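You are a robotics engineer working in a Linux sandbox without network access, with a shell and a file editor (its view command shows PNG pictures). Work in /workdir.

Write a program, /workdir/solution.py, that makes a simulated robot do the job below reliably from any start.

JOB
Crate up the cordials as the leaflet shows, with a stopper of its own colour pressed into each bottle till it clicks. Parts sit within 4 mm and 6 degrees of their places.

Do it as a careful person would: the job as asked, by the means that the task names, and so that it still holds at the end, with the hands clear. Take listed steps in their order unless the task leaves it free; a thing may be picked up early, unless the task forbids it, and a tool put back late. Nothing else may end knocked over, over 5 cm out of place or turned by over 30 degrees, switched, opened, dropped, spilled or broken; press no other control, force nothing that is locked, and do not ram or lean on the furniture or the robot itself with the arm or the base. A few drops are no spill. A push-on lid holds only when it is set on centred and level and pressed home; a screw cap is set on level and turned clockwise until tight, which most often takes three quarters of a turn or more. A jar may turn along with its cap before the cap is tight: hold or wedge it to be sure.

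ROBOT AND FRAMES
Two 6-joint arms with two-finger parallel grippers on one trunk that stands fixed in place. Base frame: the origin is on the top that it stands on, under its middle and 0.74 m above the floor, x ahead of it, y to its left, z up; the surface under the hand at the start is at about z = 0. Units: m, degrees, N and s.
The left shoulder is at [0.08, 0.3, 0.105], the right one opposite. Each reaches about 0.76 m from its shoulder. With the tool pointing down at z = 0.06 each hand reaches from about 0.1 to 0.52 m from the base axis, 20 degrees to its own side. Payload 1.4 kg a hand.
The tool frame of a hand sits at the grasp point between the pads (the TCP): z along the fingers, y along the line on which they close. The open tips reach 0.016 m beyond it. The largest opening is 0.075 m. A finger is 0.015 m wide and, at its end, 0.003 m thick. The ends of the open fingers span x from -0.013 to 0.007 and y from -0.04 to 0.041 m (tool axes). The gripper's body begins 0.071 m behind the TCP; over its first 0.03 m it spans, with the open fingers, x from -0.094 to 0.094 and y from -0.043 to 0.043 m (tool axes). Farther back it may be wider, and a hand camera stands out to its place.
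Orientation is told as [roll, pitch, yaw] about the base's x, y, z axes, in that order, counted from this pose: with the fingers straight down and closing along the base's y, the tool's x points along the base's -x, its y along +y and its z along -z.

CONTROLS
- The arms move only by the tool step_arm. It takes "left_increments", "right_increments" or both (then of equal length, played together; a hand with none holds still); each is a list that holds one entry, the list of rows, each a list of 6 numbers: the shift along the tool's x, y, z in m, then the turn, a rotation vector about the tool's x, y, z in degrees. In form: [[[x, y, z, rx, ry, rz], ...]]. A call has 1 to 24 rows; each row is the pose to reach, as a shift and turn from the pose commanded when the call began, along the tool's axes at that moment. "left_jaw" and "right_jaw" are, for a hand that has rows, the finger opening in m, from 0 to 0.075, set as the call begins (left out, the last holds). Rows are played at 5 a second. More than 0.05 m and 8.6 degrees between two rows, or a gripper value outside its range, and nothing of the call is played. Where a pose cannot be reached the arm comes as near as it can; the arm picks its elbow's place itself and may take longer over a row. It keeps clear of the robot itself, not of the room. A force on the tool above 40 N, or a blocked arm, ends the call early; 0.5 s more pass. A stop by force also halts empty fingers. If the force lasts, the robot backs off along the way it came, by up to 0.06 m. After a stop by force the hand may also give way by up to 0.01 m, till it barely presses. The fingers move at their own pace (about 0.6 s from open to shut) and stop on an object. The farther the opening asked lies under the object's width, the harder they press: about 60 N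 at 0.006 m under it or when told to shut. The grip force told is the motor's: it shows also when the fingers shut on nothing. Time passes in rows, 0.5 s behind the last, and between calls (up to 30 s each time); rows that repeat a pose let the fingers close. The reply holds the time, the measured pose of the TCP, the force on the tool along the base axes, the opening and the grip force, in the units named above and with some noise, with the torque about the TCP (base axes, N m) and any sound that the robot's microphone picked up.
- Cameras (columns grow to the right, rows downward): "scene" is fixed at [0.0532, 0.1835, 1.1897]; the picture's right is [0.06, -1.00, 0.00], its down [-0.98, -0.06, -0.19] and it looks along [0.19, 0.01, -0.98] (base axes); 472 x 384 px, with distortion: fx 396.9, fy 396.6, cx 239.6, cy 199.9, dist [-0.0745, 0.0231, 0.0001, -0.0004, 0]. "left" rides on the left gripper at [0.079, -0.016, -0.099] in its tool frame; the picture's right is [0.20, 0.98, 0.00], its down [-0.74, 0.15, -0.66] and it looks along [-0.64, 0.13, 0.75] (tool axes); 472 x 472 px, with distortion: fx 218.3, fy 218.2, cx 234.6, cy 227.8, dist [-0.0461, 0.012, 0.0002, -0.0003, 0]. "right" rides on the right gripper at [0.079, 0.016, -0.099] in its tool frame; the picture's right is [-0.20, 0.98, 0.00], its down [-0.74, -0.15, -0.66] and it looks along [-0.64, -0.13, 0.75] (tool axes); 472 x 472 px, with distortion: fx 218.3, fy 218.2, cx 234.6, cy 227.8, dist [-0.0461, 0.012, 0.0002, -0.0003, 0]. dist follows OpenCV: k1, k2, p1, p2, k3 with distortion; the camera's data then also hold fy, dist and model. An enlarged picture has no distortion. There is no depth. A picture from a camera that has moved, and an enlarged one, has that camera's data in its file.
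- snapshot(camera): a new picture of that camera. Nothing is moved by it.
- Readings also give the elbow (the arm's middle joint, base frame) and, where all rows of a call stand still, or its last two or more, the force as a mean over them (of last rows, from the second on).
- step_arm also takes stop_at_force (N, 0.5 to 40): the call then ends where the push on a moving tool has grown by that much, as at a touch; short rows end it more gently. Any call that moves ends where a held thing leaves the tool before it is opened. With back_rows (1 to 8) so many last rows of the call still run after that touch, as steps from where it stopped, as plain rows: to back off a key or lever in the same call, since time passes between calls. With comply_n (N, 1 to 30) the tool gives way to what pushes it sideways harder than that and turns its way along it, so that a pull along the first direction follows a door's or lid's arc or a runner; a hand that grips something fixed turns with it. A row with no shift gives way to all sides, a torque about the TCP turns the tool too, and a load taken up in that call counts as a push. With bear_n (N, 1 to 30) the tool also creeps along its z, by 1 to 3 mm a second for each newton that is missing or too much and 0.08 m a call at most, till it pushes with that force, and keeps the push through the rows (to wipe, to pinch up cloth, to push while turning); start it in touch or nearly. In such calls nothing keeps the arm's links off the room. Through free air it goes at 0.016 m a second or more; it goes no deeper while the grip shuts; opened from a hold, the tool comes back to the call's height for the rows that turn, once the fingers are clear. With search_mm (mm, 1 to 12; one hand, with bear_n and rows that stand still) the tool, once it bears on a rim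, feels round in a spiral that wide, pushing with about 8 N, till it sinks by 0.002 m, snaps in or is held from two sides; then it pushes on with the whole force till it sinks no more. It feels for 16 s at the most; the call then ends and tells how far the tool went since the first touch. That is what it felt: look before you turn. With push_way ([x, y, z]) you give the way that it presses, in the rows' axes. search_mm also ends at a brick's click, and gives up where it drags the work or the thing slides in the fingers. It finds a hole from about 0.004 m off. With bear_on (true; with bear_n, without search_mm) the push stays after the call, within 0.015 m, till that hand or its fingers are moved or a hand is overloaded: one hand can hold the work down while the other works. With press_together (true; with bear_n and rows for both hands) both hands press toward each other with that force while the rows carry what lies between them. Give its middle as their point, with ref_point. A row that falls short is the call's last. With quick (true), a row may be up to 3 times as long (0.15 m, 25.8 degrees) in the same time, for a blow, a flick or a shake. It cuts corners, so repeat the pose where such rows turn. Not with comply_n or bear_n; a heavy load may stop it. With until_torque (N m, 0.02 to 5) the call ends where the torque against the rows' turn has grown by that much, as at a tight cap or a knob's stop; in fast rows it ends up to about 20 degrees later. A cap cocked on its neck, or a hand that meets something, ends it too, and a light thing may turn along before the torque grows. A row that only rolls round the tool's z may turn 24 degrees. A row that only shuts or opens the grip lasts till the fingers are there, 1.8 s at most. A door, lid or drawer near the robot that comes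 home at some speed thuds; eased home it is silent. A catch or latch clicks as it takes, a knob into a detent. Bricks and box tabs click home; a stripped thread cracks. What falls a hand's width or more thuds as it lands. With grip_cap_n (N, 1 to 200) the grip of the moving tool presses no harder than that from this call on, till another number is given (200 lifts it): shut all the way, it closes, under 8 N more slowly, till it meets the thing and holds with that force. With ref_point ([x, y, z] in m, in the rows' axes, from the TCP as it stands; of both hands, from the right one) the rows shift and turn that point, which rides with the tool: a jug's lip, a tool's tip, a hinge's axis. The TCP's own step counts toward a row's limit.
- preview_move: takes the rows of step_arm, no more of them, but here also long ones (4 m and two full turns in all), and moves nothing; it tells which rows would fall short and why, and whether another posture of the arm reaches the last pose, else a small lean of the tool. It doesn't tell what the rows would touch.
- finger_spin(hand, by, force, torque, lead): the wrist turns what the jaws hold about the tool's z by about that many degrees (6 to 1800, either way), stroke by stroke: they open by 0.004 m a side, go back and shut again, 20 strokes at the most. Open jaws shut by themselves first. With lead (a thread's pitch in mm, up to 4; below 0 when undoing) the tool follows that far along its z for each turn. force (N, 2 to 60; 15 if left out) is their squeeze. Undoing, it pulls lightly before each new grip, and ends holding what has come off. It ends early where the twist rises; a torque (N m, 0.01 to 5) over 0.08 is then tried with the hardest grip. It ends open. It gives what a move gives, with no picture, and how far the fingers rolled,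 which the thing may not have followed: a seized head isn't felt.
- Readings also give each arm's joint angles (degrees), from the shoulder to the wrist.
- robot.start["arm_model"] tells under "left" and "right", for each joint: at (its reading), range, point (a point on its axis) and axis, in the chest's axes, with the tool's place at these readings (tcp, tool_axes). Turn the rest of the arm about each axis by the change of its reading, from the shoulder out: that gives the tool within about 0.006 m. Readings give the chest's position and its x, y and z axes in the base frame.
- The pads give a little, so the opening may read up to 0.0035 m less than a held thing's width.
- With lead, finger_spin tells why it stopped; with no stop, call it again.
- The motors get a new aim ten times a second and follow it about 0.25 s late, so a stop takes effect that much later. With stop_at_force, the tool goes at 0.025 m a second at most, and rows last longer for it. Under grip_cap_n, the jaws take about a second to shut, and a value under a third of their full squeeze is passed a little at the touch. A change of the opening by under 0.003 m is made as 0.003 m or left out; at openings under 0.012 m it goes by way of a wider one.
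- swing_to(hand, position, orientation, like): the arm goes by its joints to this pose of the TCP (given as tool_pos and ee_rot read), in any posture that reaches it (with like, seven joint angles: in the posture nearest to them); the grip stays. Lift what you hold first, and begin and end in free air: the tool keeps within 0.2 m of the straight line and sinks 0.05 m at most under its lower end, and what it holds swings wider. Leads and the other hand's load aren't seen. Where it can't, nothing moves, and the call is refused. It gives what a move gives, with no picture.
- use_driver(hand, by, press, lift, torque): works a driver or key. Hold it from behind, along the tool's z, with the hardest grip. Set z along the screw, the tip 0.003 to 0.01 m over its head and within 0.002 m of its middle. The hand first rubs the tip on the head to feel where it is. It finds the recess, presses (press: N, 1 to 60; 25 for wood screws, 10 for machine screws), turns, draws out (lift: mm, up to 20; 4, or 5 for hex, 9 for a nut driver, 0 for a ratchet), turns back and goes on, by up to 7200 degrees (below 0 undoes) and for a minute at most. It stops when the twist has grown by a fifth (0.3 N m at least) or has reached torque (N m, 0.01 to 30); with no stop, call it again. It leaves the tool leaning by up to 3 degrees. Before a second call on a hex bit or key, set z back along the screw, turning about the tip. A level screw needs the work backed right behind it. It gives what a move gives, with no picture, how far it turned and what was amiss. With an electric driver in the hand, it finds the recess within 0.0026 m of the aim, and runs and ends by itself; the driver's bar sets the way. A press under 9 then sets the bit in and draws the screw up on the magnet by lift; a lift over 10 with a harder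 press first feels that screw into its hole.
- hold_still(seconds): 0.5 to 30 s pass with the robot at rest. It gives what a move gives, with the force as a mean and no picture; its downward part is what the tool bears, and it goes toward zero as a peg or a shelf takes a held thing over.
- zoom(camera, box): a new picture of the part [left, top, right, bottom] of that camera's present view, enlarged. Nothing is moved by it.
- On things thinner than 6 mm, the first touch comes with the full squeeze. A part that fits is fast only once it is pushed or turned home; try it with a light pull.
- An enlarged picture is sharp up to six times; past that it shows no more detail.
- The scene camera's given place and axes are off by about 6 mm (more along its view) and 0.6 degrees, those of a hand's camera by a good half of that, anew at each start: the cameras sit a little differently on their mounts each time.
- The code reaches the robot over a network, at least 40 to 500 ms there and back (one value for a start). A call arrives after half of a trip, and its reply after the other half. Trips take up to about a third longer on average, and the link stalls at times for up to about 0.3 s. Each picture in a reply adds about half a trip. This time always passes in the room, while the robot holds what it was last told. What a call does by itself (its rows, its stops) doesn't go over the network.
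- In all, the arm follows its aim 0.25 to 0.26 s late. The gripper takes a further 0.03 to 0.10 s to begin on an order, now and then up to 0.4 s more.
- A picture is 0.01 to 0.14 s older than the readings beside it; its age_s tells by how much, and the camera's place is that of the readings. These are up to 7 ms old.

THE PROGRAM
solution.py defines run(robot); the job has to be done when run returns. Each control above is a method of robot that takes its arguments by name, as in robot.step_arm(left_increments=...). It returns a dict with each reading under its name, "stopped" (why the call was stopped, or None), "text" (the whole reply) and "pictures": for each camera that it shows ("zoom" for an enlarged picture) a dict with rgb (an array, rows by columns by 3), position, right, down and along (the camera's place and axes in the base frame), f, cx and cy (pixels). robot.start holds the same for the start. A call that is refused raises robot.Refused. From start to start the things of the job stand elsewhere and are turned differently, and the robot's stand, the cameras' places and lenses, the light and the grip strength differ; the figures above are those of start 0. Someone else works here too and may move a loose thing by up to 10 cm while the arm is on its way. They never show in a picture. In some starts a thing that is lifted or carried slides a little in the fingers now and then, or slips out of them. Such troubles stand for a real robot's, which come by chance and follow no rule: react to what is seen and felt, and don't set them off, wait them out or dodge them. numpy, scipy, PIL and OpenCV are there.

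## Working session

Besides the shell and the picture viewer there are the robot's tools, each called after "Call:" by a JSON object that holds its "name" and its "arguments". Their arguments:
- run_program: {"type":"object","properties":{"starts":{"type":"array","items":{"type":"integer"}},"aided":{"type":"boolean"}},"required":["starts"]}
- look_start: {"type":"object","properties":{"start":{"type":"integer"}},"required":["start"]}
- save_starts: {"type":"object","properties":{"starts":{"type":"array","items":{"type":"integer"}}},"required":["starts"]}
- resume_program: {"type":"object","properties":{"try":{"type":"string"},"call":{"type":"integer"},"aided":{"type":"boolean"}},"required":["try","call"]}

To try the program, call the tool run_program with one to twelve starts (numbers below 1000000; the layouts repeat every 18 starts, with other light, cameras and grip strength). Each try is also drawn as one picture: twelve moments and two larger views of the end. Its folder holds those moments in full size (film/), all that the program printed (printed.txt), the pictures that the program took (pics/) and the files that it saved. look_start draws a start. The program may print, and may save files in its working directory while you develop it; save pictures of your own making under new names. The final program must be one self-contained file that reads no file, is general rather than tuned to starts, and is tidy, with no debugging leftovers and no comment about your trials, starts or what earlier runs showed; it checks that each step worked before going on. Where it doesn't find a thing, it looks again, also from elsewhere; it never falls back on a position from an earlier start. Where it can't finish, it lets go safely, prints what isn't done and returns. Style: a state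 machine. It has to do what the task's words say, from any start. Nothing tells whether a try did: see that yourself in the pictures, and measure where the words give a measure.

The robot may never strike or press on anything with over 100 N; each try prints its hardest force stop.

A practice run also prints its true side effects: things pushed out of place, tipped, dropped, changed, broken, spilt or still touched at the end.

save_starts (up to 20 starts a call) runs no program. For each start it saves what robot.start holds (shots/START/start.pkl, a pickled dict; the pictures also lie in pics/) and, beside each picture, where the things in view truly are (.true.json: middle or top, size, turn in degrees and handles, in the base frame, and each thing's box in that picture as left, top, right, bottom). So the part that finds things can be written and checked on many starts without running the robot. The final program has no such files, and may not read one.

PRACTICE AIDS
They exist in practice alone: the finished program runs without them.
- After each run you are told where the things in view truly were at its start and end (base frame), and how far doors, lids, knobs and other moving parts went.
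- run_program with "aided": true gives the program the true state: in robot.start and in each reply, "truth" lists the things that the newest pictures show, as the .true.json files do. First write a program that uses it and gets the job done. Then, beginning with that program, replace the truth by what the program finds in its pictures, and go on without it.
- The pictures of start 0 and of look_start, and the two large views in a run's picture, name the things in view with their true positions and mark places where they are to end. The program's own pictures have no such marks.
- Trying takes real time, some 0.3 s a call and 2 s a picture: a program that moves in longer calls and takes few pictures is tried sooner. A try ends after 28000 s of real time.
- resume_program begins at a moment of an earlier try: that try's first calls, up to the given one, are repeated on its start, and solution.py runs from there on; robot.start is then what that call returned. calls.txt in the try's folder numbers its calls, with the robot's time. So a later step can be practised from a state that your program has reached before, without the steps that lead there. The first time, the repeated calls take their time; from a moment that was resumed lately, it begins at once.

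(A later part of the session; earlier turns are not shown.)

```bash
cd /workdir && ./lg 032_start101 395 520 | grep -v "fit scene 0\|glide" | cut -c1-220 | head -120
```

```text
 403 RELEASE
 406 VERIFY
 409 fit left bottle n107 s0.53 err[5. 2.8 1.2] tilt 0.2/0
 409 fit right bottle n32 s0.55 err[5.9 2.4 0.9] tilt 0.2/0
 409 fit scene bottle n58 s0.57 err[5.8 2.4 0.8] tilt 0.1/0
 409 CHOOSE
 409 APPROACH apple bottle [ 343.5 -100.4 82.3] left lean 36 [ 0. 0. 153.] price 1.0 to [395.7 140.9 8.2]
 411 go right [ 99. -49. 40. -65. -46. -53.] miss [ 0.8 -0.3 -1.3]
 413 go left [-54. 35. -50. -20. 2. 5.] miss [ 2.1 2.5 -0.1]
 415 fit left 0.44 0.55 0.60 0.49
 416 go left [-55. 29. -31. -33. 2. 5.] miss [ 0.5 -0.5 -0.4]
 416 REACH
 418 fit left bottle n133 s0.60 err[ 8.5 -0.3 -0.7] tilt 0.2/0
 418 fit scene bottle n63 s0.68 err[ 8.4 -0.3 -0.7] tilt 0.2/0
 420 fit left bottle n117 s0.63 err[ 8.3 -0.4 -0.7] tilt 0.2/0
 423 GRASP
 424 LIFT
 427 fit left bottle n118 s0.69 err[ 7.8 0.5 -0.8] tilt 0.5/1 miss [ -53.6 -242.5 20.5]
 427 fit scene bottle n58 s0.66 err[ 7.8 0.5 -0.6] tilt 0.5/1 | crate n36 s0.54 err[6.2 2. 0.3] tilt 0.3/0 miss [ -53.5 -242.6 20.7]
 428 CARRY
 429 STOPPED stopped in row 6 (left hand): the held thing left the tool; the commanded pose is now the measured one
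 430 TROUBLE the left arm was stopped
 430 RECOVER
 430 LOST apple bottle [367.4 -68.1 158.1]
 431 TRACE
 432 TRUTH NEW apple cordial bottle [ 401. -217. 24.] 157.0 91
 432 TRUTH NEW purple stopper [ 322. -292. 15.] 99.0 0
 433 fit right bottle n44 s0.33 err[-9.9 54.4 -1.5] tilt 1.6/0
 433 fit scene bottle n62 s0.25 err[-10. 54.4 -1.6] tilt 1.5/0
 433 fit right bottle n42 s0.28 err[-11.9 57.8 -1.4] tilt 1.1/0
 433 fit scene bottle n61 s0.28 err[-12.2 57.4 -1.4] tilt 1.0/0
 433 NEG apple bottle right seen 0.38 match -0.87 n44 s0.33 err[-10. 54.4 -1.6] tilt 1.5/0
 433 NEG apple bottle scene seen 0.73 match -0.38 n62 s0.25 err[-10. 54.4 -1.6] tilt 1.5/0
 433 SEARCH
 443 fit scene 
 446 fit left 0.67 0.59 0.47 0.37 0.81 0.32 0.50 0.59 0.52 0.39 0.16 0.67 0.56
 446 FOUND apple bottle left [ 419.2 -191.1 26. ] err[18.2 25.9 2. ] tilt 89.9/91
 448 fit left 0.69 0.53 0.43 0.49 0.63 0.40 0.39 0.33 0.55 0.44 0.39 0.23 0.49 0.33 0.62
 451 fit left 0.58 0.73 0.59 0.60 0.65 0.39 0.34 0.27 0.67 0.57 0.19 0.57 0.42 0.67
 452 fit left bottle n88 s0.47 err[17.4 25.2 1.9] tilt 89.4/91
 452 CHOOSE
 452 APPROACH apple bottle [ 418.4 -191.8 25.9] right lean 90 [ 0. 0. 85.] price 13.3 to [ 462.5 -278.7 26. ]
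 454 go right [ 22. 16. -30. -6. 1. 44.] miss [0.5 1.5 3.4]
 456 fit right 0.53 0.58 0.41 0.55 0.51 0.37 0.49 0.51
 457 go right [ 22. 29. -7. -22. 1. 43.] miss [-1.6 -1.7 0.9]
 457 REACH
 458 fit right bottle n99 s0.51 err[17. 23.8 1.8] tilt 88.9/91
 458 BETTER apple bottle [ 0.7 -0. 138.7 -179.9 -0.1 1.3] err[17. 23.8 1.8] tilt 88.9/91
 458 fit right bottle n92 s0.65 err[ 7.1 -0.7 1.8] tilt 91.4/91
 458 CHOOSE
 458 APPROACH apple bottle [ 408.1 -217.7 25.8] right lean -40 [ 0. 0. 153.] price 9.2 to [ 454. -244.9 0. ]
 460 go right [-16. 2. -5. -5. 52. 77.] miss [-1.5 0.8 2.1]
 462 fit right 0.57 0.61 0.43 0.51 0.50 0.56 0.64 0.53 0.57 0.54 0.63
 463 go right [-16. 11. 27. -37. 52. 77.] miss [ 0.4 -1.7 1.6]
 463 REACH
 465 fit right bottle n158 s0.53 err[8.2 0. 1.4] tilt 91.3/91
 465 fit scene bottle n22 s0.36 err[8.9 0.8 1.2] tilt 91.4/91
 469 fit right bottle n114 s0.52 err[10.2 -0.5 1. ] tilt 91.3/91
 472 GRASP
 473 LIFT
 475 fit right bottle n89 s0.48 err[10.8 2.3 21.7] tilt 94.2/79 miss [ -9. 105.6 67.8]
 475 BETTER apple bottle [-42.6 -1.8 -0.2 -0.5 15.1 -0.5] err[10.8 2.3 21.7] tilt 94.2/79
 475 fit right bottle n143 s0.59 err[9.5 2.4 0.4] tilt 78.7/79 miss [-12.4 105.1 24.3]
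 476 CARRY
 478 go right [ 25. 18. -12. -11. -26. 100.] miss [ 1.7 2.3 -3.8]
 478 ALIGN
 480 fit right 0.36 0.39 0.43 0.62 0.24 0.01 0.80 0.50
 483 fit right bottle n120 s0.25 err[-7. 24.7 -8.7] tilt 0.8/26 miss [ 2.5 5.6 27.8]
 483 fit left bottle n65 s0.13 err[-7. 24.7 -8.7] tilt 0.8/26 miss [ 2.5 5.6 27.8]
 483 fit scene bottle n46 s0.06 err[-7. 24.6 -8.7] tilt 0.8/26 miss [ 2.5 5.6 27.8]
 483 BETTER apple bottle [-43.3 -2.3 5.7 -1.4 12.2 -0.6] err[-7. 24.6 -8.7] tilt 0.8/26
 483 fit right bottle n144 s0.38 err[6.7 4.2 0.6] tilt 9.5/26 miss [ 25.4 -25.4 38.3]
 483 fit left bottle n61 s0.34 err[6.7 3.9 1.2] tilt 9.5/26 miss [ 25.5 -25.7 38.9]
 483 fit scene bottle n48 s0.18 err[6.7 3.9 1.2] tilt 9.5/26 miss [ 25.5 -25.7 38.9]
 483 fit right bottle n120 s0.25 err[-7. 24.7 -8.7] tilt 0.8/26 miss [ 2.5 5.6 27.8]
 483 fit left bottle n60 s0.24 err[-7. 24.7 -8.7] tilt 0.8/26 miss [ 2.5 5.6 27.8]
 483 fit scene bottle n50 s0.06 err[-7. 24.6 -8.7] tilt 0.8/26 miss [ 2.5 5.6 27.8]
 483 BETTER apple bottle [-43.7 -8.9 12.1 -3.5 14.9 0.6] err[-7. 24.6 -8.7] tilt 0.8/26
 483 fit right bottle n136 s0.38 err[ 7. 6. -2.6] tilt 14.4/26 miss [ 30.1 -29. 36.5]
 483 fit left bottle n52 s0.37 err[ 16.6 -3.8 -11.3] tilt 17.3/26 miss [ 40.6 -43.4 29. ]
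 483 fit scene bottle n41 s0.26 err[ 13. -3. -11.5] tilt 18.2/26 miss [ 38.8 -42.6 29.2]
 483 TROUBLE the apple bottle is far off its target
 483 RECOVER
 483 LIFT
 487 fit left bottle n81 s0.34 err[7.7 3.2 1.6] tilt 10.8/26 miss [ 28.7 -26.9 39.6]
 487 fit right bottle n146 s0.37 err[7.3 3.8 1.5] tilt 10.1/26 miss [ 27.6 -25.4 39.3]
 487 fit scene bottle n56 s0.13 err[7.3 3.8 1.5] tilt 10.1/26 miss [ 27.6 -25.4 39.3]
 487 BETTER apple bottle [-26.4 -0.3 0.7 0.2 15.8 1.1] err[7.3 3.8 1.5] tilt 10.1/26
 487 fit left bottle n77 s0.58 err[ 9.8 0.7 -0.6] tilt 25.8/26 miss [ 41.8 -46.7 44.1]
 487 fit right bottle n149 s0.48 err[9.5 1. 0.1] tilt 26.5/26 miss [ 42.1 -47.3 45.3]
 487 fit scene bottle n60 s0.57 err[10. 1. 0.] tilt 26.6/26 miss [ 42.6 -47.3 45.3]
 488 CARRY
 488 TROUBLE the apple bottle can't be set down as it is held
 488 RECOVER
 488 LIFT
 492 fit left bottle n83 s0.54 err[9.8 0.8 0.3] tilt 26.9/27 miss [ 43.6 -47.9 46.7]
 492 fit right bottle n120 s0.51 err[9.8 0.6 0.6] tilt 27.2/27 miss [ 43.7 -48.4 47.2]
 492 fit scene bottle n61 s0.55 err[10. 0.6 0.4] tilt 27.3/27 miss [ 44. -48.5 47. ]
 493 CARRY
 493 TROUBLE the apple bottle can't be set down as it is held
 493 RECOVER
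 493 LIFT
 497 fit left bottle n80 s0.55 err[9.6 1.3 0.3] tilt 27.6/27 miss [ 44.6 -49.3 48.2]
 497 fit right bottle n121 s0.53 err[9.7 1.1 0.5] tilt 27.6/27 miss [ 44.7 -49.6 48.4]
 497 fit scene bottle n60 s0.58 err[9.9 1. 0.2] tilt 27.7/27 miss [ 45. -49.7 48.2]
 498 CARRY
 498 TROUBLE the apple bottle can't be set down as it is held
 498 RECOVER
 498 LIFT
 502 fit left bottle n80 s0.55 err[ 9.8 1.1 -0.1] tilt 28.1/28 miss [ 47.2 -49.1 49.1]
 502 fit right bottle n121 s0.53 err[10. 0.9 -0.1] tilt 28.0/28 miss [ 47.3 -49.1 49.1]
 502 fit scene bottle n61 s0.56 err[10.1 0.9 -0.2] tilt 28.1/28 miss [ 47.5 -49.2 49. ]
 503 CARRY
 503 TROUBLE the apple bottle can't be set down as it is held
 503 RECOVER
 503 LIFT
 507 fit left bottle n84 s0.55 err[10.3 0.5 0. ] tilt 28.7/28 miss [ 49.1 -49.3 50.7]
 507 fit right bottle n121 s0.53 err[10.3 0.7 0. ] tilt 28.6/28 miss [ 49. -49.1 50.6]
 507 fit scene bottle n66 s0.54 err[10.3 0.6 -0.1] tilt 28.6/28 miss [ 49.1 -49.1 50.5]
 508 CARRY
```

```bash
cd /workdir && sed -n 1,125p src/look.py; grep -n "class Bottle" -A42 src/shapes.py
```

```text
from survey import *

# ---------------------------------------------------------------- getting about and looking

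HOME = np.radians([0, -15, -25, -15, 0, 0])
ABOVE_BOTTLES, ABOVE_ALL = 0.2, 0.29


def sample_points(thing):
    """A few points spread over a thing's outside."""
    corners = np.concatenate([solid.corners for solid in thing.shape.solids])
    return apply(thing.pose, corners[::max(len(corners) // 12, 1)])


def trust_in(thing, fits):
    """The trust in each sample of a thing and of what rides on it (of all things, for None) in some fits."""
    outlines = [outline for fit in fits for part, outline in fit.items() if thing is None or part.rides_on(thing)]
    return np.concatenate([outline.trust for outline in outlines] + [[0]])


def merit_of(trust):
    return (trust - 0.25).sum()


def clearly_better(trust, other):
    return merit_of(trust) > max(1.2 * merit_of(other), 0) + 3


def misfits(thing, fits, least):
    """Whether much of a thing is in sight, and yet its edges are not where they should be."""
    trust = trust_in(thing, fits)
    return len(trust) > 40 and trust.mean() < least


class Pilot:
    """Takes the arms from place to place through free air."""

    def __init__(self, rig):
        self.rig = rig

    def space(self, arm, floor=0.0, robot_balls=None):
        things = [thing for thing in self.rig.known() if not (arm.load and thing.rides_on(arm.load))]
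        robot_balls = np.r_[self.rig.stand_balls(), self.rig.other(arm).balls()] if robot_balls is None else robot_balls
        return Space(arm, things, robot_balls, self.rig.walls(), floor)

    def ascent(self, arm, q, height):
        """Postures from q straight up, the tool leaning out as far as it must, till the hand is above a height."""
        space, T, path, extra = self.space(arm), forward(arm.foot.value, q), [q], 0.0
        while (arm_balls(link_frames(space.foot, path[-1]), arm.on_tool())[BASE_COUNT:] @ [0, 0, 1, -1]).min() < height:
            T, leans = lifted(T, 0.02), extra + np.arange(0, 14) * DEG
            Q = space.solve(pose(T[:3, 3]) @ turn(2, q[0]) @ turn(1, -leans) @ turn(2, -q[0]) @ pose(R=T[:3, :3]))
            if np.isnan(Q).all():
                break
            k = np.isnan(Q[:, 0]).argmin()
            extra = leans[k]
            path.append(Q[k])

    def rise(self, arm):
        """Lifts a hand clear of all that may stand on the table, before any of it is known."""
        path = self.ascent(arm, arm.joints, ABOVE_ALL)
        if len(path) > 1:
            arm.follow(path, 0.02)

    def overhead(self, arm, q):
        """A posture over q that is clear of the bottles, as far as there is room."""
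        path = self.ascent(arm, q, ABOVE_BOTTLES)
        room = self.space(arm).clearance(path, arm.on_tool())
        return path[np.flatnonzero(room >= min(room[0], 0.02))[-1]]

    def parked(self, arm, swivel):
        """A free posture with the hand high up, swung outward by about this angle."""
        Q = HOME + np.outer(swivel + np.radians([0, 20, -20, 40, -40, 60]), np.eye(6)[0] * SIDE[arm.hand])
        return Q[np.minimum(self.space(arm).clearance(Q, arm.on_tool()), 0.026).argmax()]

    def route(self, arm, q, jaw=None, floor=0.0):
        upright = arm.load.place.value[:3, :3] @ arm.load.pose[2, :3] if arm.load and self.keeps_level(arm, q) else None
        for margin, effort in ((0.025, 60), (0.014, 300), (0.009, 700))[:2 if floor else 3]:
            router = Router(self.space(arm, floor), arm.on_tool(jaw or 0.0), self.rig.rng, upright, margin)
            path = router.route(arm.joints, q, effort)
            if path is not None:
                return path
            upright = upright if arm.load and arm.load.kind == "bottle" else None
        return None

    @staticmethod
    def keeps_level(arm, q):
        """Whether what the arm holds is to stay as it is against the vertical."""
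        return forward(arm.foot.value, q)[2, :3] @ arm.pose[2, :3] > np.cos(12 * DEG)

    def go(self, arm, q, jaw=None):
        """Takes an arm to a posture. The other one steps aside where it bars the way."""
        path, other = self.route(arm, q, jaw), self.rig.other(arm)
        if path is None and other.load is None:
            aside = self.route(other, self.parked(other, 50 * DEG))
            if aside is not None:
                other.follow(aside)
                path = self.route(arm, q, jaw)
        if path is None:
            raise Trouble(f"the {arm.hand} arm finds no free way")
        arm.follow(path, 0.025 if arm.load else 0.04, jaw)
        if arm.distance_to(forward(arm.foot.value, q)) > 0.02:
            arm.regain()
            raise Trouble(f"the {arm.hand} arm has not arrived")

    def climb(self, arm):
        """Takes an empty hand straight up over the bottles, as far as there is room."""
        path = self.ascent(arm, arm.joints, ABOVE_BOTTLES)
        room = self.space(arm).clearance(path, arm.on_tool())
        path = path[:(room < min(room[0], 0.008) - 0.001).argmax() or None]
        if len(path) > 1:
            arm.follow(path, 0.04)

    def fly(self, arm, q, jaw=None):
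        self.climb(arm)
        self.go(arm, q, jaw)


class Lookout:
    """Puts the cameras where they see what matters, and holds the belief against their pictures."""
    ENOUGH_FIXES = 5  # a fix is a picture from a hand that fits the known things, and so tells the errors of its arm

    def __init__(self, rig, pilot, survey):
        self.rig, self.pilot, self.survey = rig, pilot, survey
        self.fixes = dict.fromkeys(HANDS, 0)
275:class Bottle(Turned):
276-    mass = 0.38
277-    rests = (np.eye(4), tipped(0.0825, 90, 0.026))
278-
279-    def __init__(self, flavour):
280-        profile = [(0, 0, None), (0.026, 0, None), (0.026, 0.025, "colour"), (0.0262, 0.053, "white"),
281-                   (0.0262, 0.086, "colour"), (0.0261, 0.097, "colour"), (0.0235, 0.111, "colour"),
282-                   (0.0158, 0.127, None), (0.013, 0.136, "glass"), (0.013, 0.157, None), (0.0142, 0.158, "glass"),
283-                   (0.0142, 0.164, "glass"), (0.0132, 0.165, "glass"), (0.0095, 0.165, "bore"), (0.0095, 0.163, None)]
284-        hulls = [[(0.0262, 0), (0.0262, 0.097), (0.0235, 0.111), (0.012, 0.136)], [(0.014, 0.128), (0.014, 0.165)]]
285-        super().__init__(profile, hulls, HUES[flavour])
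286-        self.balls = np.r_[[(0, 0, z, 0.027) for z in (0.026, 0.045, 0.064, 0.083, 0.102)],
287-                           [(0, 0, 0.125, 0.018), (0, 0, 0.15, 0.015)],
288-                           np.c_[circle(0.02, 0.006, np.arange(10) * np.pi / 5), np.full(10, 0.006)]]
289-
290-
291-class Stopper(Turned):
292-    mass, plug, size_doubt = 0.008, 0.015, 0.04
293-    rests = (np.eye(4), tipped(0.0145, 90, 0.015), tipped(0.0145, 64, 0.013), tipped(0.0145, 180, 0.0145))
294-
295-    def __init__(self, flavour):
296-        profile = [(0, 0, "plug"), (0.007, 0, "plug"), (0.0092, 0.0025, "plug"), (0.0092, 0.0146, "colour"),
297-                   (0.015, 0.0146, "colour"), (0.015, 0.027, "colour"), (0.013, 0.029, "colour"),
298-                   (0.007, 0.029, "colour"), (0, 0.029, None)]
299-        hulls = [[(0.007, 0), (0.0092, 0.0025), (0.0092, 0.015)], [(0.015, 0.015), (0.015, 0.027), (0.013, 0.029)]]
300-        super().__init__(profile, hulls, HUES[flavour])
301-        head = circle(0.008, 0.022, np.arange(6) * np.pi / 3)
302-        self.balls = np.r_[[(0, 0, 0.009, 0.009)], np.c_[head, np.full(6, 0.007)]]
303-
304-    def halts(self, uprightness=-1):
305-        """No hold turns it from its head quite on to its side, so it is laid down aslant and tips by itself."""
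306-        return super().halts(uprightness) + (() if uprightness > -0.9 else (tipped(0.0145, 105, 0.0177), self.rests[3]))
```

```bash
cd /workdir && ./lg 032_start103 640 900 | grep "APPROACH\|TROUBLE\|LOST\|FOUND\|TRUTH NEW\|STOPPED" | cut -c1-200; grep -n "mass" src/shapes.py; sed -n 150,200p src/shapes.py
```

```text
 651 APPROACH apple stopper [179. -43.7 14.6] right lean 28 [ 0. 0. 26.4] price 0.5 to [ 404.9 -127.1 158.6]
 698 APPROACH rhubarb stopper [ 197.6 -152.7 15. ] right lean 28 [ 0. 0. 26.4] price 0.6 to [ 349.6 -137.8 158.4]
 735 APPROACH rhubarb stopper [272.1 118.8 14.6] right lean 36 [ 0. 0. 27.] price 0.9 to [453.2 -59.3 158.8]
 782 LOST apple stopper [672.6 18.9 15. ]
 782 TROUBLE no way is found to bring the apple stopper to its place
 792 FOUND apple stopper left [203.2 2.3 14.5] err[ 3.2 -4.7 -0.5] tilt 0.0/0
 797 APPROACH apple stopper [202.5 4.2 14.5] right lean 28 [ 0. 0. 26.4] price 1.0 to [396.1 -70.9 158.6]
 841 LOST plum stopper [643.4 133.2 15. ]
 841 TROUBLE no way is found to bring the plum stopper to its place
 851 FOUND plum stopper left [414.7 21.9 14.5] err[ 3.7 -0.1 -0.5] tilt 0.0/0
 856 APPROACH plum stopper [414.5 21.1 14.5] left lean 36 [ 0. 0. 27.] price 0.9 to [338.9 -80.5 158.3]
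78:    What can be held also has a mass and balls that fill it. Rests are the poses that it can lie in on the table.
105:    mass = 0.0  # it is only ever drawn over the table, which bears it
137:    height, half_thickness, half_slot, slot_end, mass = 0.086, 0.002, 0.0026, 0.0415, 0.04
276:    mass = 0.38
292:    mass, plug, size_doubt = 0.008, 0.015, 0.04
                               for z in steps(0.002, H - 0.002, 0.017)])

    def marks(self, step):
        return frame_edges(self.half, self.half_thickness, self.height, step, 1)

    def edges(self, eye, step):
        t, found = self.half_thickness, []
        for a, b in zip(self.outline, np.roll(self.outline, -1, 0)):
            if norm(b - a) < 0.01:
                continue
            out = unit([b[1] - a[1], 0, a[0] - b[0]])
            rim_seen = out @ (eye - [a[0], 0, a[1]]) > 0
            for side in (-1, 1):
                face_seen = eye[1] * side > t
                if rim_seen or face_seen:
                    change = LIGHTER if face_seen and rim_seen and out[2] > 0.9 else ANY
                    across = out - [0, side, 0] if change is LIGHTER else ANY
                    found.append(line_edge((a[0], side * t, a[1]), (b[0], side * t, b[1]), step, across, change))
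        return found


class Block(Shape):
    """The bar with holes that lies on the table. It is only kept clear of."""
    half, height, radius, pitch, hole = (0.145, 0.02), 0.018, 0.147, 0.048, 0.0098

    def __init__(self):
        L, W = self.half
        self.solids = [box((-L, L), (-W, W), (0, self.height))]

    def marks(self, step):
        hole = ring_edge(self.hole, self.height, np.arange(8) * np.pi / 4, (1, 0), LIGHTER)
        holes = [hole + np.eye(12)[0] * self.pitch * k for k in np.arange(6) - 2.5]
        return frame_edges(*self.half, self.height, step, 1) + holes


class Leaflet(Shape):
    """A board that faces along -x and leans back on a prop."""
    half, height, radius, front, ridge, back = 0.2103, 0.2663, 0.27, -0.0972, 0.0507, 0.0965
    most_yaw, guess_doubt = 60 * DEG, 1.5

    def __init__(self):
        self.solids = [Solid([(x, y, z) for x, z in ((self.front, 0), (self.ridge, self.height), (self.back, 0))
                              for y in (-self.half, self.half)])]

    def marks(self, step):
        """Its front edge, spots of paper on its face and spots of bare table beside it. Spots have no tangent."""
        spots = [(self.front + (self.ridge - self.front) * z / self.height, y, z)
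                 for z in (0.01, 0.12, 0.24) for y in steps(0.015 - self.half, self.half - 0.015, 0.04)]
        spots += [(self.front + x, s * (self.half + y), 0) for x in (0, 0.02) for y in (0.02, 0.04) for s in (-1, 1)]
        return [self.edges(None, step)[0], np.c_[spots, np.zeros((len(spots), 9))]]
```

```bash
cd /workdir && sed -n 150,405p src/survey.py
```

```text
            image = cv2.remap(self.view.log @ np.float32(change), uv, None, cv2.INTER_LINEAR)
            image = cv2.GaussianBlur(image, (0, 0), 0.7) - cv2.GaussianBlur(image, (0, 0), 3)
            self.levels[z, change] = (*np.gradient(image), seen)
        return self.levels[z, change]

    def spots(self, z):
        """How well each place shows paper or, at the table's height, bare wood."""
        if z not in self.channels:
            uv, seen = self.pixels(z)
            white = cv2.blur(cv2.remap(self.paints.maps["white"], uv, None, cv2.INTER_NEAREST), (13, 13))
            merit = np.clip(white + 0.7 if z else 0.3 - white, 0, 1)
            self.channels[z] = np.where(seen, merit, np.float32(0.3))[::2, ::2].copy()
        return self.channels[z]

    def channel(self, z, change, way):
        """How well each place shows an edge that faces this way."""
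        if not any(change):
            return np.maximum(*(self.channel(z, tuple(LIGHTER), (way + k) % self.BINS) for k in (0, self.BINS // 2)))
        if (z, change, way) not in self.channels:
            (gx, gy, seen), angle = self.level(z, change), 2 * np.pi * way / self.BINS
            c, s = np.float32([np.cos(angle), np.sin(angle)])
            slope = np.maximum(gx * c + gy * s - 1.5 * np.abs(gy * c - gx * s), 0)
            merit = np.where(seen, cv2.dilate(slope / (slope + 0.03), np.ones((3, 3))), np.float32(0.2))
            self.channels[z, change, way] = merit[::2, ::2].copy()
        return self.channels[z, change, way]

    def search(self, marks, most_yaw, count=4):
        """The best few poses for a set of edge samples."""
        found, pad = [], round(self.BORDER / self.CELL)
        rows, columns = ((TABLE[:, 1] - TABLE[:, 0]) / self.CELL).astype(int) - 1
        step = 0.006 / norm(marks[:, :2]).max()
        for yaw in np.arange(-most_yaw, most_yaw, step):
            T, total = turn(2, yaw), np.zeros((rows, columns), np.float32)
            cells = np.round(apply(T, marks[:, :3])[:, :2] / self.CELL).astype(int) + pad
            across = apply(T, np.where(marks[:, 9:].any(1)[:, None], marks[:, 6:9], np.cross(UP, marks[:, 3:6])))
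            ways = np.round(np.arctan2(across[:, 1], across[:, 0]) * self.BINS / 2 / np.pi).astype(int) % self.BINS
            for (i, j), way, mark in zip(cells, ways, marks):
                z = round(mark[2], 3)
                merit = self.channel(z, tuple(mark[9:]), way) if mark[3:6].any() else self.spots(z)
                total += merit[i:i + rows, j:j + columns]
            cell = np.unravel_index(total.argmax(), total.shape)
            found.append((total[cell] / len(marks), flat_pose(*(TABLE[:, 0] + self.CELL * np.array(cell)), yaw)))
        best = []
        for merit, T in sorted(found, key=lambda entry: -entry[0]):
            if merit > 0.6 and all(np.abs(T - other).max() > 0.2 or norm((T - other)[:3, 3]) > 0.02 for other in best):
                best.append(T)
        return best[:count]


class Survey:
    """The things of the job, and the search for those whose places are not known."""

    def __init__(self, rig):
        self.rig, belief = rig, rig.belief
        self.furniture = [Thing(belief, shape.__name__.lower(), shape()) for shape in (Leaflet, Crate, Rack, Block)]
        self.leaflet, self.crate, self.rack, self.block = self.furniture
        self.dividers = [Thing(belief, "long divider", Divider(0.171, (-Crate.row, Crate.row), True))]
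        self.dividers += [Thing(belief, "short divider", Divider(0.112, (0,), False)) for _ in range(2)]
        for divider, y in zip(self.dividers, (Rack.pitch, 0, -Rack.pitch)):
            divider.put(pose((0, y, Rack.floor)), spread([0.002, 0.0005, 0.0002], np.radians([1, 0.1, 0.3])), self.rack)
        self.bottles = [Thing(belief, "bottle", Bottle(flavour), flavour) for flavour in HUES for _ in range(2)]
        self.stoppers = [Thing(belief, "stopper", Stopper(flavour), flavour) for flavour in HUES for _ in range(2)]
        rig.things = self.furniture + self.dividers + self.bottles + self.stoppers
        self.chances = np.exp(-norm(TABLE_POINTS - [0.35, 0, 0]) ** 4 / 0.6 ** 4)
        self.unproven, self.refuted, self.losses = set(), [], []
        self.least_trust, self.rack_lead = 0.65, 0.0

    def loose(self):
        """The things that the job still needs and that stand on the table by themselves."""
        racked = any(divider.bearer is self.rack for divider in self.dividers)
        things = [self.crate] + [self.rack] * racked + self.bottles + self.stoppers
        return [thing for thing in things if thing.bearer is None]

    def missing(self):
        return [thing for thing in self.loose() if not thing.found]

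    def sought(self):
        """What is missing, and the furniture that is only to be kept clear of and has not been seen."""
        return self.missing() + [thing for thing in (self.leaflet, self.block) if not thing.found]

    def lower_the_bar(self):
        """From now on weaker guesses count, and those that were refuted count again."""
        self.refuted, self.least_trust = [], 0.5

    def lose(self, thing):
        """Gives up the belief in a thing's pose. It is likeliest to be found near where it was."""
        self.chances += np.exp(-norm(TABLE_POINTS - thing.middle * [1, 1, 0]) ** 2 / 0.15 ** 2) + 0.05
        self.refuted += [(thing.name, thing.middle)] * (thing in self.unproven)
        self.losses.append((thing.name, thing.middle))
        self.unproven.discard(thing)
        thing.put(thing.pose, 0)
        thing.found = False

    def often_lost(self, thing):
        """Whether a thing was more than once lost from where it is, only to be found there again."""
        return sum(name == thing.name and norm(place - thing.middle) < 0.025 for name, place in self.losses) > 1

    def family(self, thing):
        """A thing and all that rides on it."""
        return [other for other in self.rig.things if other.found and other.rides_on(thing)]

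    def whole_scene(self):
        """The scene camera's view of the table, put together from enlarged parts."""
        lens = self.rig.lenses["scene"]
        middles = [lens.size * (u, v) for u in (0.2, 0.5, 0.8) for v in (0.2, 0.5, 0.8)]
        uv = lens.pixels(TABLE_POINTS)
        return stitched([self.rig.picture("scene", middle, 0.2 * lens.size[0]) for middle in middles
                         if (np.abs(uv - middle) < 0.17 * lens.size).all(1).any()])

    @staticmethod
    def suppose(thing, T, scale):
        """Takes a thing to be at a pose, with so much of the usual doubt."""
        thing.put(T, spread([0, 0, 0.0001], np.radians([0.05, 0.05, 0])), thing.bearer)
        thing.loosen(scale)

    @staticmethod
    def tie_to_camera(thing, view):
        """A thing that is known from one view alone is off along with its camera, the more so the flatter the ray."""
        (C, jacobian), about = view.camera(), pose(thing.middle)
        ray, follow = thing.middle - C[:3, 3], np.diag([1, 1, 1, 0, 0, 1.0])
        follow[:3, :3] -= np.outer(ray, UP) / ray[2]
        thing.place.tie(adjoint(inv(thing.pose) @ about) @ follow @ adjoint(inv(about)) @ jacobian)
        along = inv(thing.pose) @ about @ turn(2, np.arctan2(ray[1], ray[0]))
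        thing.place.loosen(spread([0.002 * norm(ray[:2]) / ray[2], 0, 0], 0), along)

    def trial(self, thing, T, scale, views):
        """Fits a guess to some views and takes it back. Returns the trust in each sample, and the fitted pose."""
        saved, found = self.rig.belief.save(), thing.found
        self.suppose(thing, T, scale)
        if not found:
            self.tie_to_camera(thing, views[0])
        parts = [part for part in self.family(thing) if part is not self.rack or not found]
        trust = [outline.trust for view in views for outline in self.rig.fit(view, parts).values()]
        T, thing.found = thing.pose, found
        self.rig.belief.restore(saved)
        return np.concatenate(trust + [[0]]), T

    @staticmethod
    def likenesses(thing):
        """Other poses in which a thing on the table would look much the same from afar."""
        shape, T = thing.shape, thing.pose
        if thing.kind == "rack":
            return [T @ turn(2, np.pi)]
        if thing.bearer or thing.kind != "stopper" and T[2, 2] > 0.9:
            return []
        if thing.kind == "bottle":
            return [pose(apply(T, UP * 0.0695)) @ turn(2, np.pi) @ pose(-apply(T, UP * 0.0695)) @ T]
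        head, yaws = UP * 0.022, np.arctan2(T[1, 2], T[0, 2]) + np.arange(12) * np.pi / 6
        poses = [turn(2, yaw) @ rest for rest in shape.rests for yaw in (yaws if abs(rest[2, 2]) < 0.9 else [0])]
        return [pose((apply(T, head) - apply(M, head)) * [1, 1, 0]) @ M for M in poses]

    def nearby(self, thing, paints):
        """For each way of resting, the pose that fits the paint of a view best, if it is near the thing's own."""
        found = filter(None, [paints.search(thing, rest, self.rig.rng) for rest in thing.shape.rests])
        return [T for T, _, _ in found if norm(apply(T, UP * thing.shape.height / 2) - thing.middle) < 0.028]

    @staticmethod
    def slides(thing):
        """Poses of a held thing after it has slid down between the pads."""
        across = thing.bearer.pose[:3, 1]
        aside = np.cross(across, UP)
        return [pose(np.cross(across, aside) * down + aside * side) @ thing.pose
                for down in (0.009, 0.018, 0.027) for side in (-0.01, 0, 0.01)]

    @staticmethod
    def depths(thing):
        """Poses of a held thing that look much the same to the camera of the hand that holds it."""
        ray = unit(thing.middle - thing.bearer.camera()[0][:3, 3])
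        return [pose(ray * depth) @ thing.pose for depth in np.linspace(-0.0125, 0.0125, 10)]

    def accept(self, thing, T, view):
        """Takes a guess from a view, till other views bear it out or gainsay it. A large thing corrects the camera."""
        self.suppose(thing, T, thing.shape.guess_doubt)
        self.tie_to_camera(thing, view)
        if thing in self.furniture:
            self.rig.fit(view, self.family(thing))
        self.unproven.add(thing)

    def weigh_rack(self, view):
        """Adds a view's say on which way round the rack stands, and turns it round when the other way has the lead."""
        rack = self.rack
        (trust, _), (other, T) = (self.trial(rack, T, 0.3, [view]) for T in [rack.pose] + self.likenesses(rack))
        self.rack_lead += (trust - 0.45).sum() - (other - 0.45).sum()
        if self.rack_lead < 0:
            self.rack_lead *= -1
            self.accept(rack, T, view)

    def prove(self, things, view):
        """Takes note that a view from a hand bears these things out."""
        if self.rack in self.unproven.intersection(things):
            self.weigh_rack(view)
        self.unproven -= {thing for thing in things if thing is not self.rack or self.rack_lead > 40}

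    def vacant(self, thing, T):
        """Whether nothing known stands where the thing's middle would be, and it was not lost from just there."""
        middle = apply(T, UP * thing.shape.height / 2)[None]
        if any(name == thing.name and norm(place - middle[0]) < 0.012 for name, place in self.refuted):
            return False
        return all(other.shape.distance(apply(inv(other.pose), middle))[0] > 0 and norm(other.middle - middle[0]) > 0.02
                   for other in self.rig.known() if other is not thing)

    def find_furniture(self, thing, paints):
        edges = thing.shape.marks(0.02)
        for divider in self.dividers:
            if divider.bearer is thing:
                M = divider.place.value
                edges += [np.c_[apply(M, e[:, :3]), e[:, 3:6] @ M[:3, :3].T, e[:, 6:9] @ M[:3, :3].T, e[:, 9:]]
                          for e in divider.shape.marks(0.015)[::2]]
        edges = np.concatenate(edges)
        edges[:, 2] = np.round(edges[:, 2] / 0.002) * 0.002
        guesses = [T for T in Marks(paints).search(edges, thing.shape.most_yaw) if self.vacant(thing, T)]
        trials = [(self.trial(thing, T, thing.shape.guess_doubt, [paints.view])[0], T) for T in guesses]
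        trials = [(trust.sum(), T) for trust, T in trials if trust.sum() > 25 and trust.mean() > self.least_trust]
        if trials:
            self.accept(thing, max(trials, key=lambda trial: trial[0])[1], paints.view)
            if thing is self.rack:
                self.rack_lead = 0.0
                self.weigh_rack(paints.view)

    def guesses(self, thing, paints):
        """Poses in which the thing may rest, each with how much its paint and its edges speak for it."""
        for T, shown, whole in filter(None, [paints.search(thing, rest, self.rig.rng) for rest in thing.shape.rests]):
            if shown > 0.25 * whole and self.vacant(thing, T):
                fallen, (trust, T) = T[2, 2] < 0.9, self.trial(thing, T, thing.shape.guess_doubt, [paints.view])
                likeness = np.clip(shown / whole + 3 * trust.mean() - 1.3 - 0.3 * fallen, 0, 0.5)
                yield shown * (1 - 0.15 * fallen) * likeness, T

    def find_painted(self, things, paints):
        """Finds missing bottles or stoppers, the most telling first."""
        best = {}
        while True:
            wanted = {thing.flavour: thing for thing in things if not thing.found}
            for flavour in sorted(wanted.keys() - best.keys()):
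                guesses = self.guesses(wanted[flavour], paints)
                best[flavour] = max(guesses, key=lambda guess: guess[0], default=(0, None))
            flavour = max(wanted, key=lambda name: best[name][0], default=None)
            if flavour is None or not best[flavour][0]:
                return
            thing, T = wanted[flavour], best.pop(flavour)[1]
            if self.vacant(thing, T):
                self.accept(thing, T, paints.view)
                paints.strike(thing)

    def search(self, paints):
        """Looks for all that is missing in a view."""
        for thing in self.furniture:
            if thing in self.sought():
                self.find_furniture(thing, paints)
        for thing in self.rig.known():
            if thing.flavour or thing is self.leaflet:
                paints.strike(thing)
        for things in (self.bottles, self.stoppers):
            self.find_painted(things, paints)
        Y = apply(paints.back, TABLE_POINTS)
        seen = (Y[:, 2] > 0.05) & (paints.sample(paints.open, paints.view.project(Y)) > 0)
        self.chances[seen] *= 0.4
```

```bash
cd /workdir && grep -h "FOUND" runs/032_start103/log.txt | cut -c1-150 | head -30; echo; grep -h "FOUND.*stopper" runs/02[259]*/log.txt runs/032*/log.txt | awk '{s=$0; sub(/.*stopper [a-z]* \[/,"",s); split(s,a," "); if (a[1]+0>560) print}' | cut -c1-150 | head -20
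```

```text
  12   20s   FOUND block scene [ 242.  -103.3    9. ] 
  12   20s   FOUND apple bottle scene [ 374.8 -314.3   82.5] err[-2.2 -3.3 -0.5] tilt 0.0/0
  12   20s   FOUND plum bottle scene [ 212.7 -383.7   82.5] err[-0.3 -3.7 -0.5] tilt 0.0/0
  12   20s   FOUND apple bottle scene [ 327.3 -519.2   82.5] err[-0.7 -3.2 -0.5] tilt 0.0/0
  12   20s   FOUND rhubarb bottle scene [ 463.  -424.6   82.5] err[-2.  -3.6 -0.5] tilt 0.0/0
  12   20s   FOUND rhubarb stopper scene [265.6 116.5  14.5] err[ 71.6 267.5  -0.5] tilt 0.0/0
  12   20s   FOUND plum stopper scene [312.3  15.4  14.5] err[-2.7 -2.6 -0.5] tilt 0.0/0
  12   20s   FOUND rhubarb stopper scene [ 193.6 -151.1   14.5] err[-0.4 -0.1 -0.5] tilt 0.0/0
  12   20s   FOUND apple stopper scene [697.2 271.4  15.1] 
  12   20s   FOUND apple stopper scene [635.7 186.8  15. ] 
  12   20s   FOUND plum stopper scene [633.  113.8  13. ] err[318.   95.8  -2. ] tilt 64.0/0
  14   33s   FOUND crate left [ 399.1 -134.8   37. ] err[ 2.1 -0.8 -0. ] tilt 0.0/0
  14   33s   FOUND plum bottle left [ 613.3 -276.3   82.5] err[ 5.3 -4.3 -0.5] tilt 0.0/0
  14   33s   FOUND rhubarb bottle left [ 127.4 -166.    82.5] err[ 2.4  2.  -0.5] tilt 0.0/0
  18   41s   FOUND apple stopper left [673.7  11.   15. ] err[496.7  51.   -0. ] tilt 89.6/0
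  20   52s   FOUND rack left [423.8 175.6  13. ] 
  25   63s   FOUND apple stopper left [179.3 -44.2  14.5] err[ 2.3 -4.2 -0.5] tilt 0.0/0
  30   76s   FOUND leaflet left [648.3 215.3 133.1] err[ 2.3 -1.7  0.1] tilt 0.0/0
 535 1204s   FOUND plum bottle scene [ 613.1 -268.2   82.5] err[ 7.1  2.8 -0.5] tilt 0.0/0
 792 1797s   FOUND apple stopper left [203.2   2.3  14.5] err[ 3.2 -4.7 -0.5] tilt 0.0/0
 851 1930s   FOUND plum stopper left [414.7  21.9  14.5] err[ 3.7 -0.1 -0.5] tilt 0.0/0

  17   31s   FOUND rhubarb stopper scene [576.9  33.8  14.5] err[  6.9 -10.2  -0.5] tilt 0.0/0
  14   19s   FOUND rhubarb stopper scene [654.8  99.3  14.5] err[137.8 424.3  -0.5] tilt 0.0/0
  17   36s   FOUND apple stopper left [610.8 237.2  14.5] err[ 1.8 -0.8 -0.5] tilt 0.0/0
 837 1499s   FOUND apple stopper scene [609.1 159.7  14.5] err[-4.9 -4.3 -0.5] tilt 0.0/180
 851 1515s   FOUND apple stopper left [610.3 177.5  14.5] err[-3.7 13.5 -0.5] tilt 0.0/180
1046 1888s   FOUND apple stopper scene [618.1 171.8  15. ] err[4.1 7.8 0. ] tilt 92.1/180
1099 1998s   FOUND apple stopper scene [615.6 174.1  13. ] err[ 1.6 10.1 -2. ] tilt 65.2/180
1132 2073s   FOUND apple stopper scene [618.1 171.7  15. ] err[4.1 7.7 0. ] tilt 91.1/180
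1165 2146s   FOUND apple stopper scene [617.5 173.5  15. ] err[3.5 9.5 0. ] tilt 89.5/180
1208 2239s   FOUND apple stopper scene [616.3 170.4  15. ] err[ 2.3  6.4 -0. ] tilt 93.6/180
1242 2304s   FOUND apple stopper scene [615.5 174.3  13. ] err[ 1.5 10.3 -2. ] tilt 65.0/180
1273 2366s   FOUND apple stopper scene [616.  174.3  13.1] err[ 2.  10.3 -1.9] tilt 64.7/180
  16   27s   FOUND rhubarb stopper scene [575.   17.4  14.5] err[-11.   -5.6  -0.5] tilt 0.0/0
  16   25s   FOUND apple stopper scene [565.6  23.6  14.5] err[18.6  0.6 -0.5] tilt 0.0/0
  16   25s   FOUND rhubarb stopper scene [ 567.3 -168.    14.5] err[18.3  0.  -0.5] tilt 0.0/0
  16   25s   FOUND apple stopper scene [569.5 247.1  14.5] err[-7.5 -3.9 -0.5] tilt 0.0/0
  17   29s   FOUND rhubarb stopper scene [577.   54.1  14.5] err[ 7.  10.1 -0.5] tilt 0.0/0
  16   25s   FOUND rhubarb stopper scene [ 577.8 -123.4   14.5] err[12.8  8.6 -0.5] tilt 0.0/0
 547 1440s   FOUND plum stopper scene [ 579.1 -240.    14.5] err[269.1  43.   -0.5] tilt 0.0/0
 760 2011s   FOUND plum stopper scene [ 575.8 -236.    14.5] err[265.8  47.   -0.5] tilt 0.0/0
```

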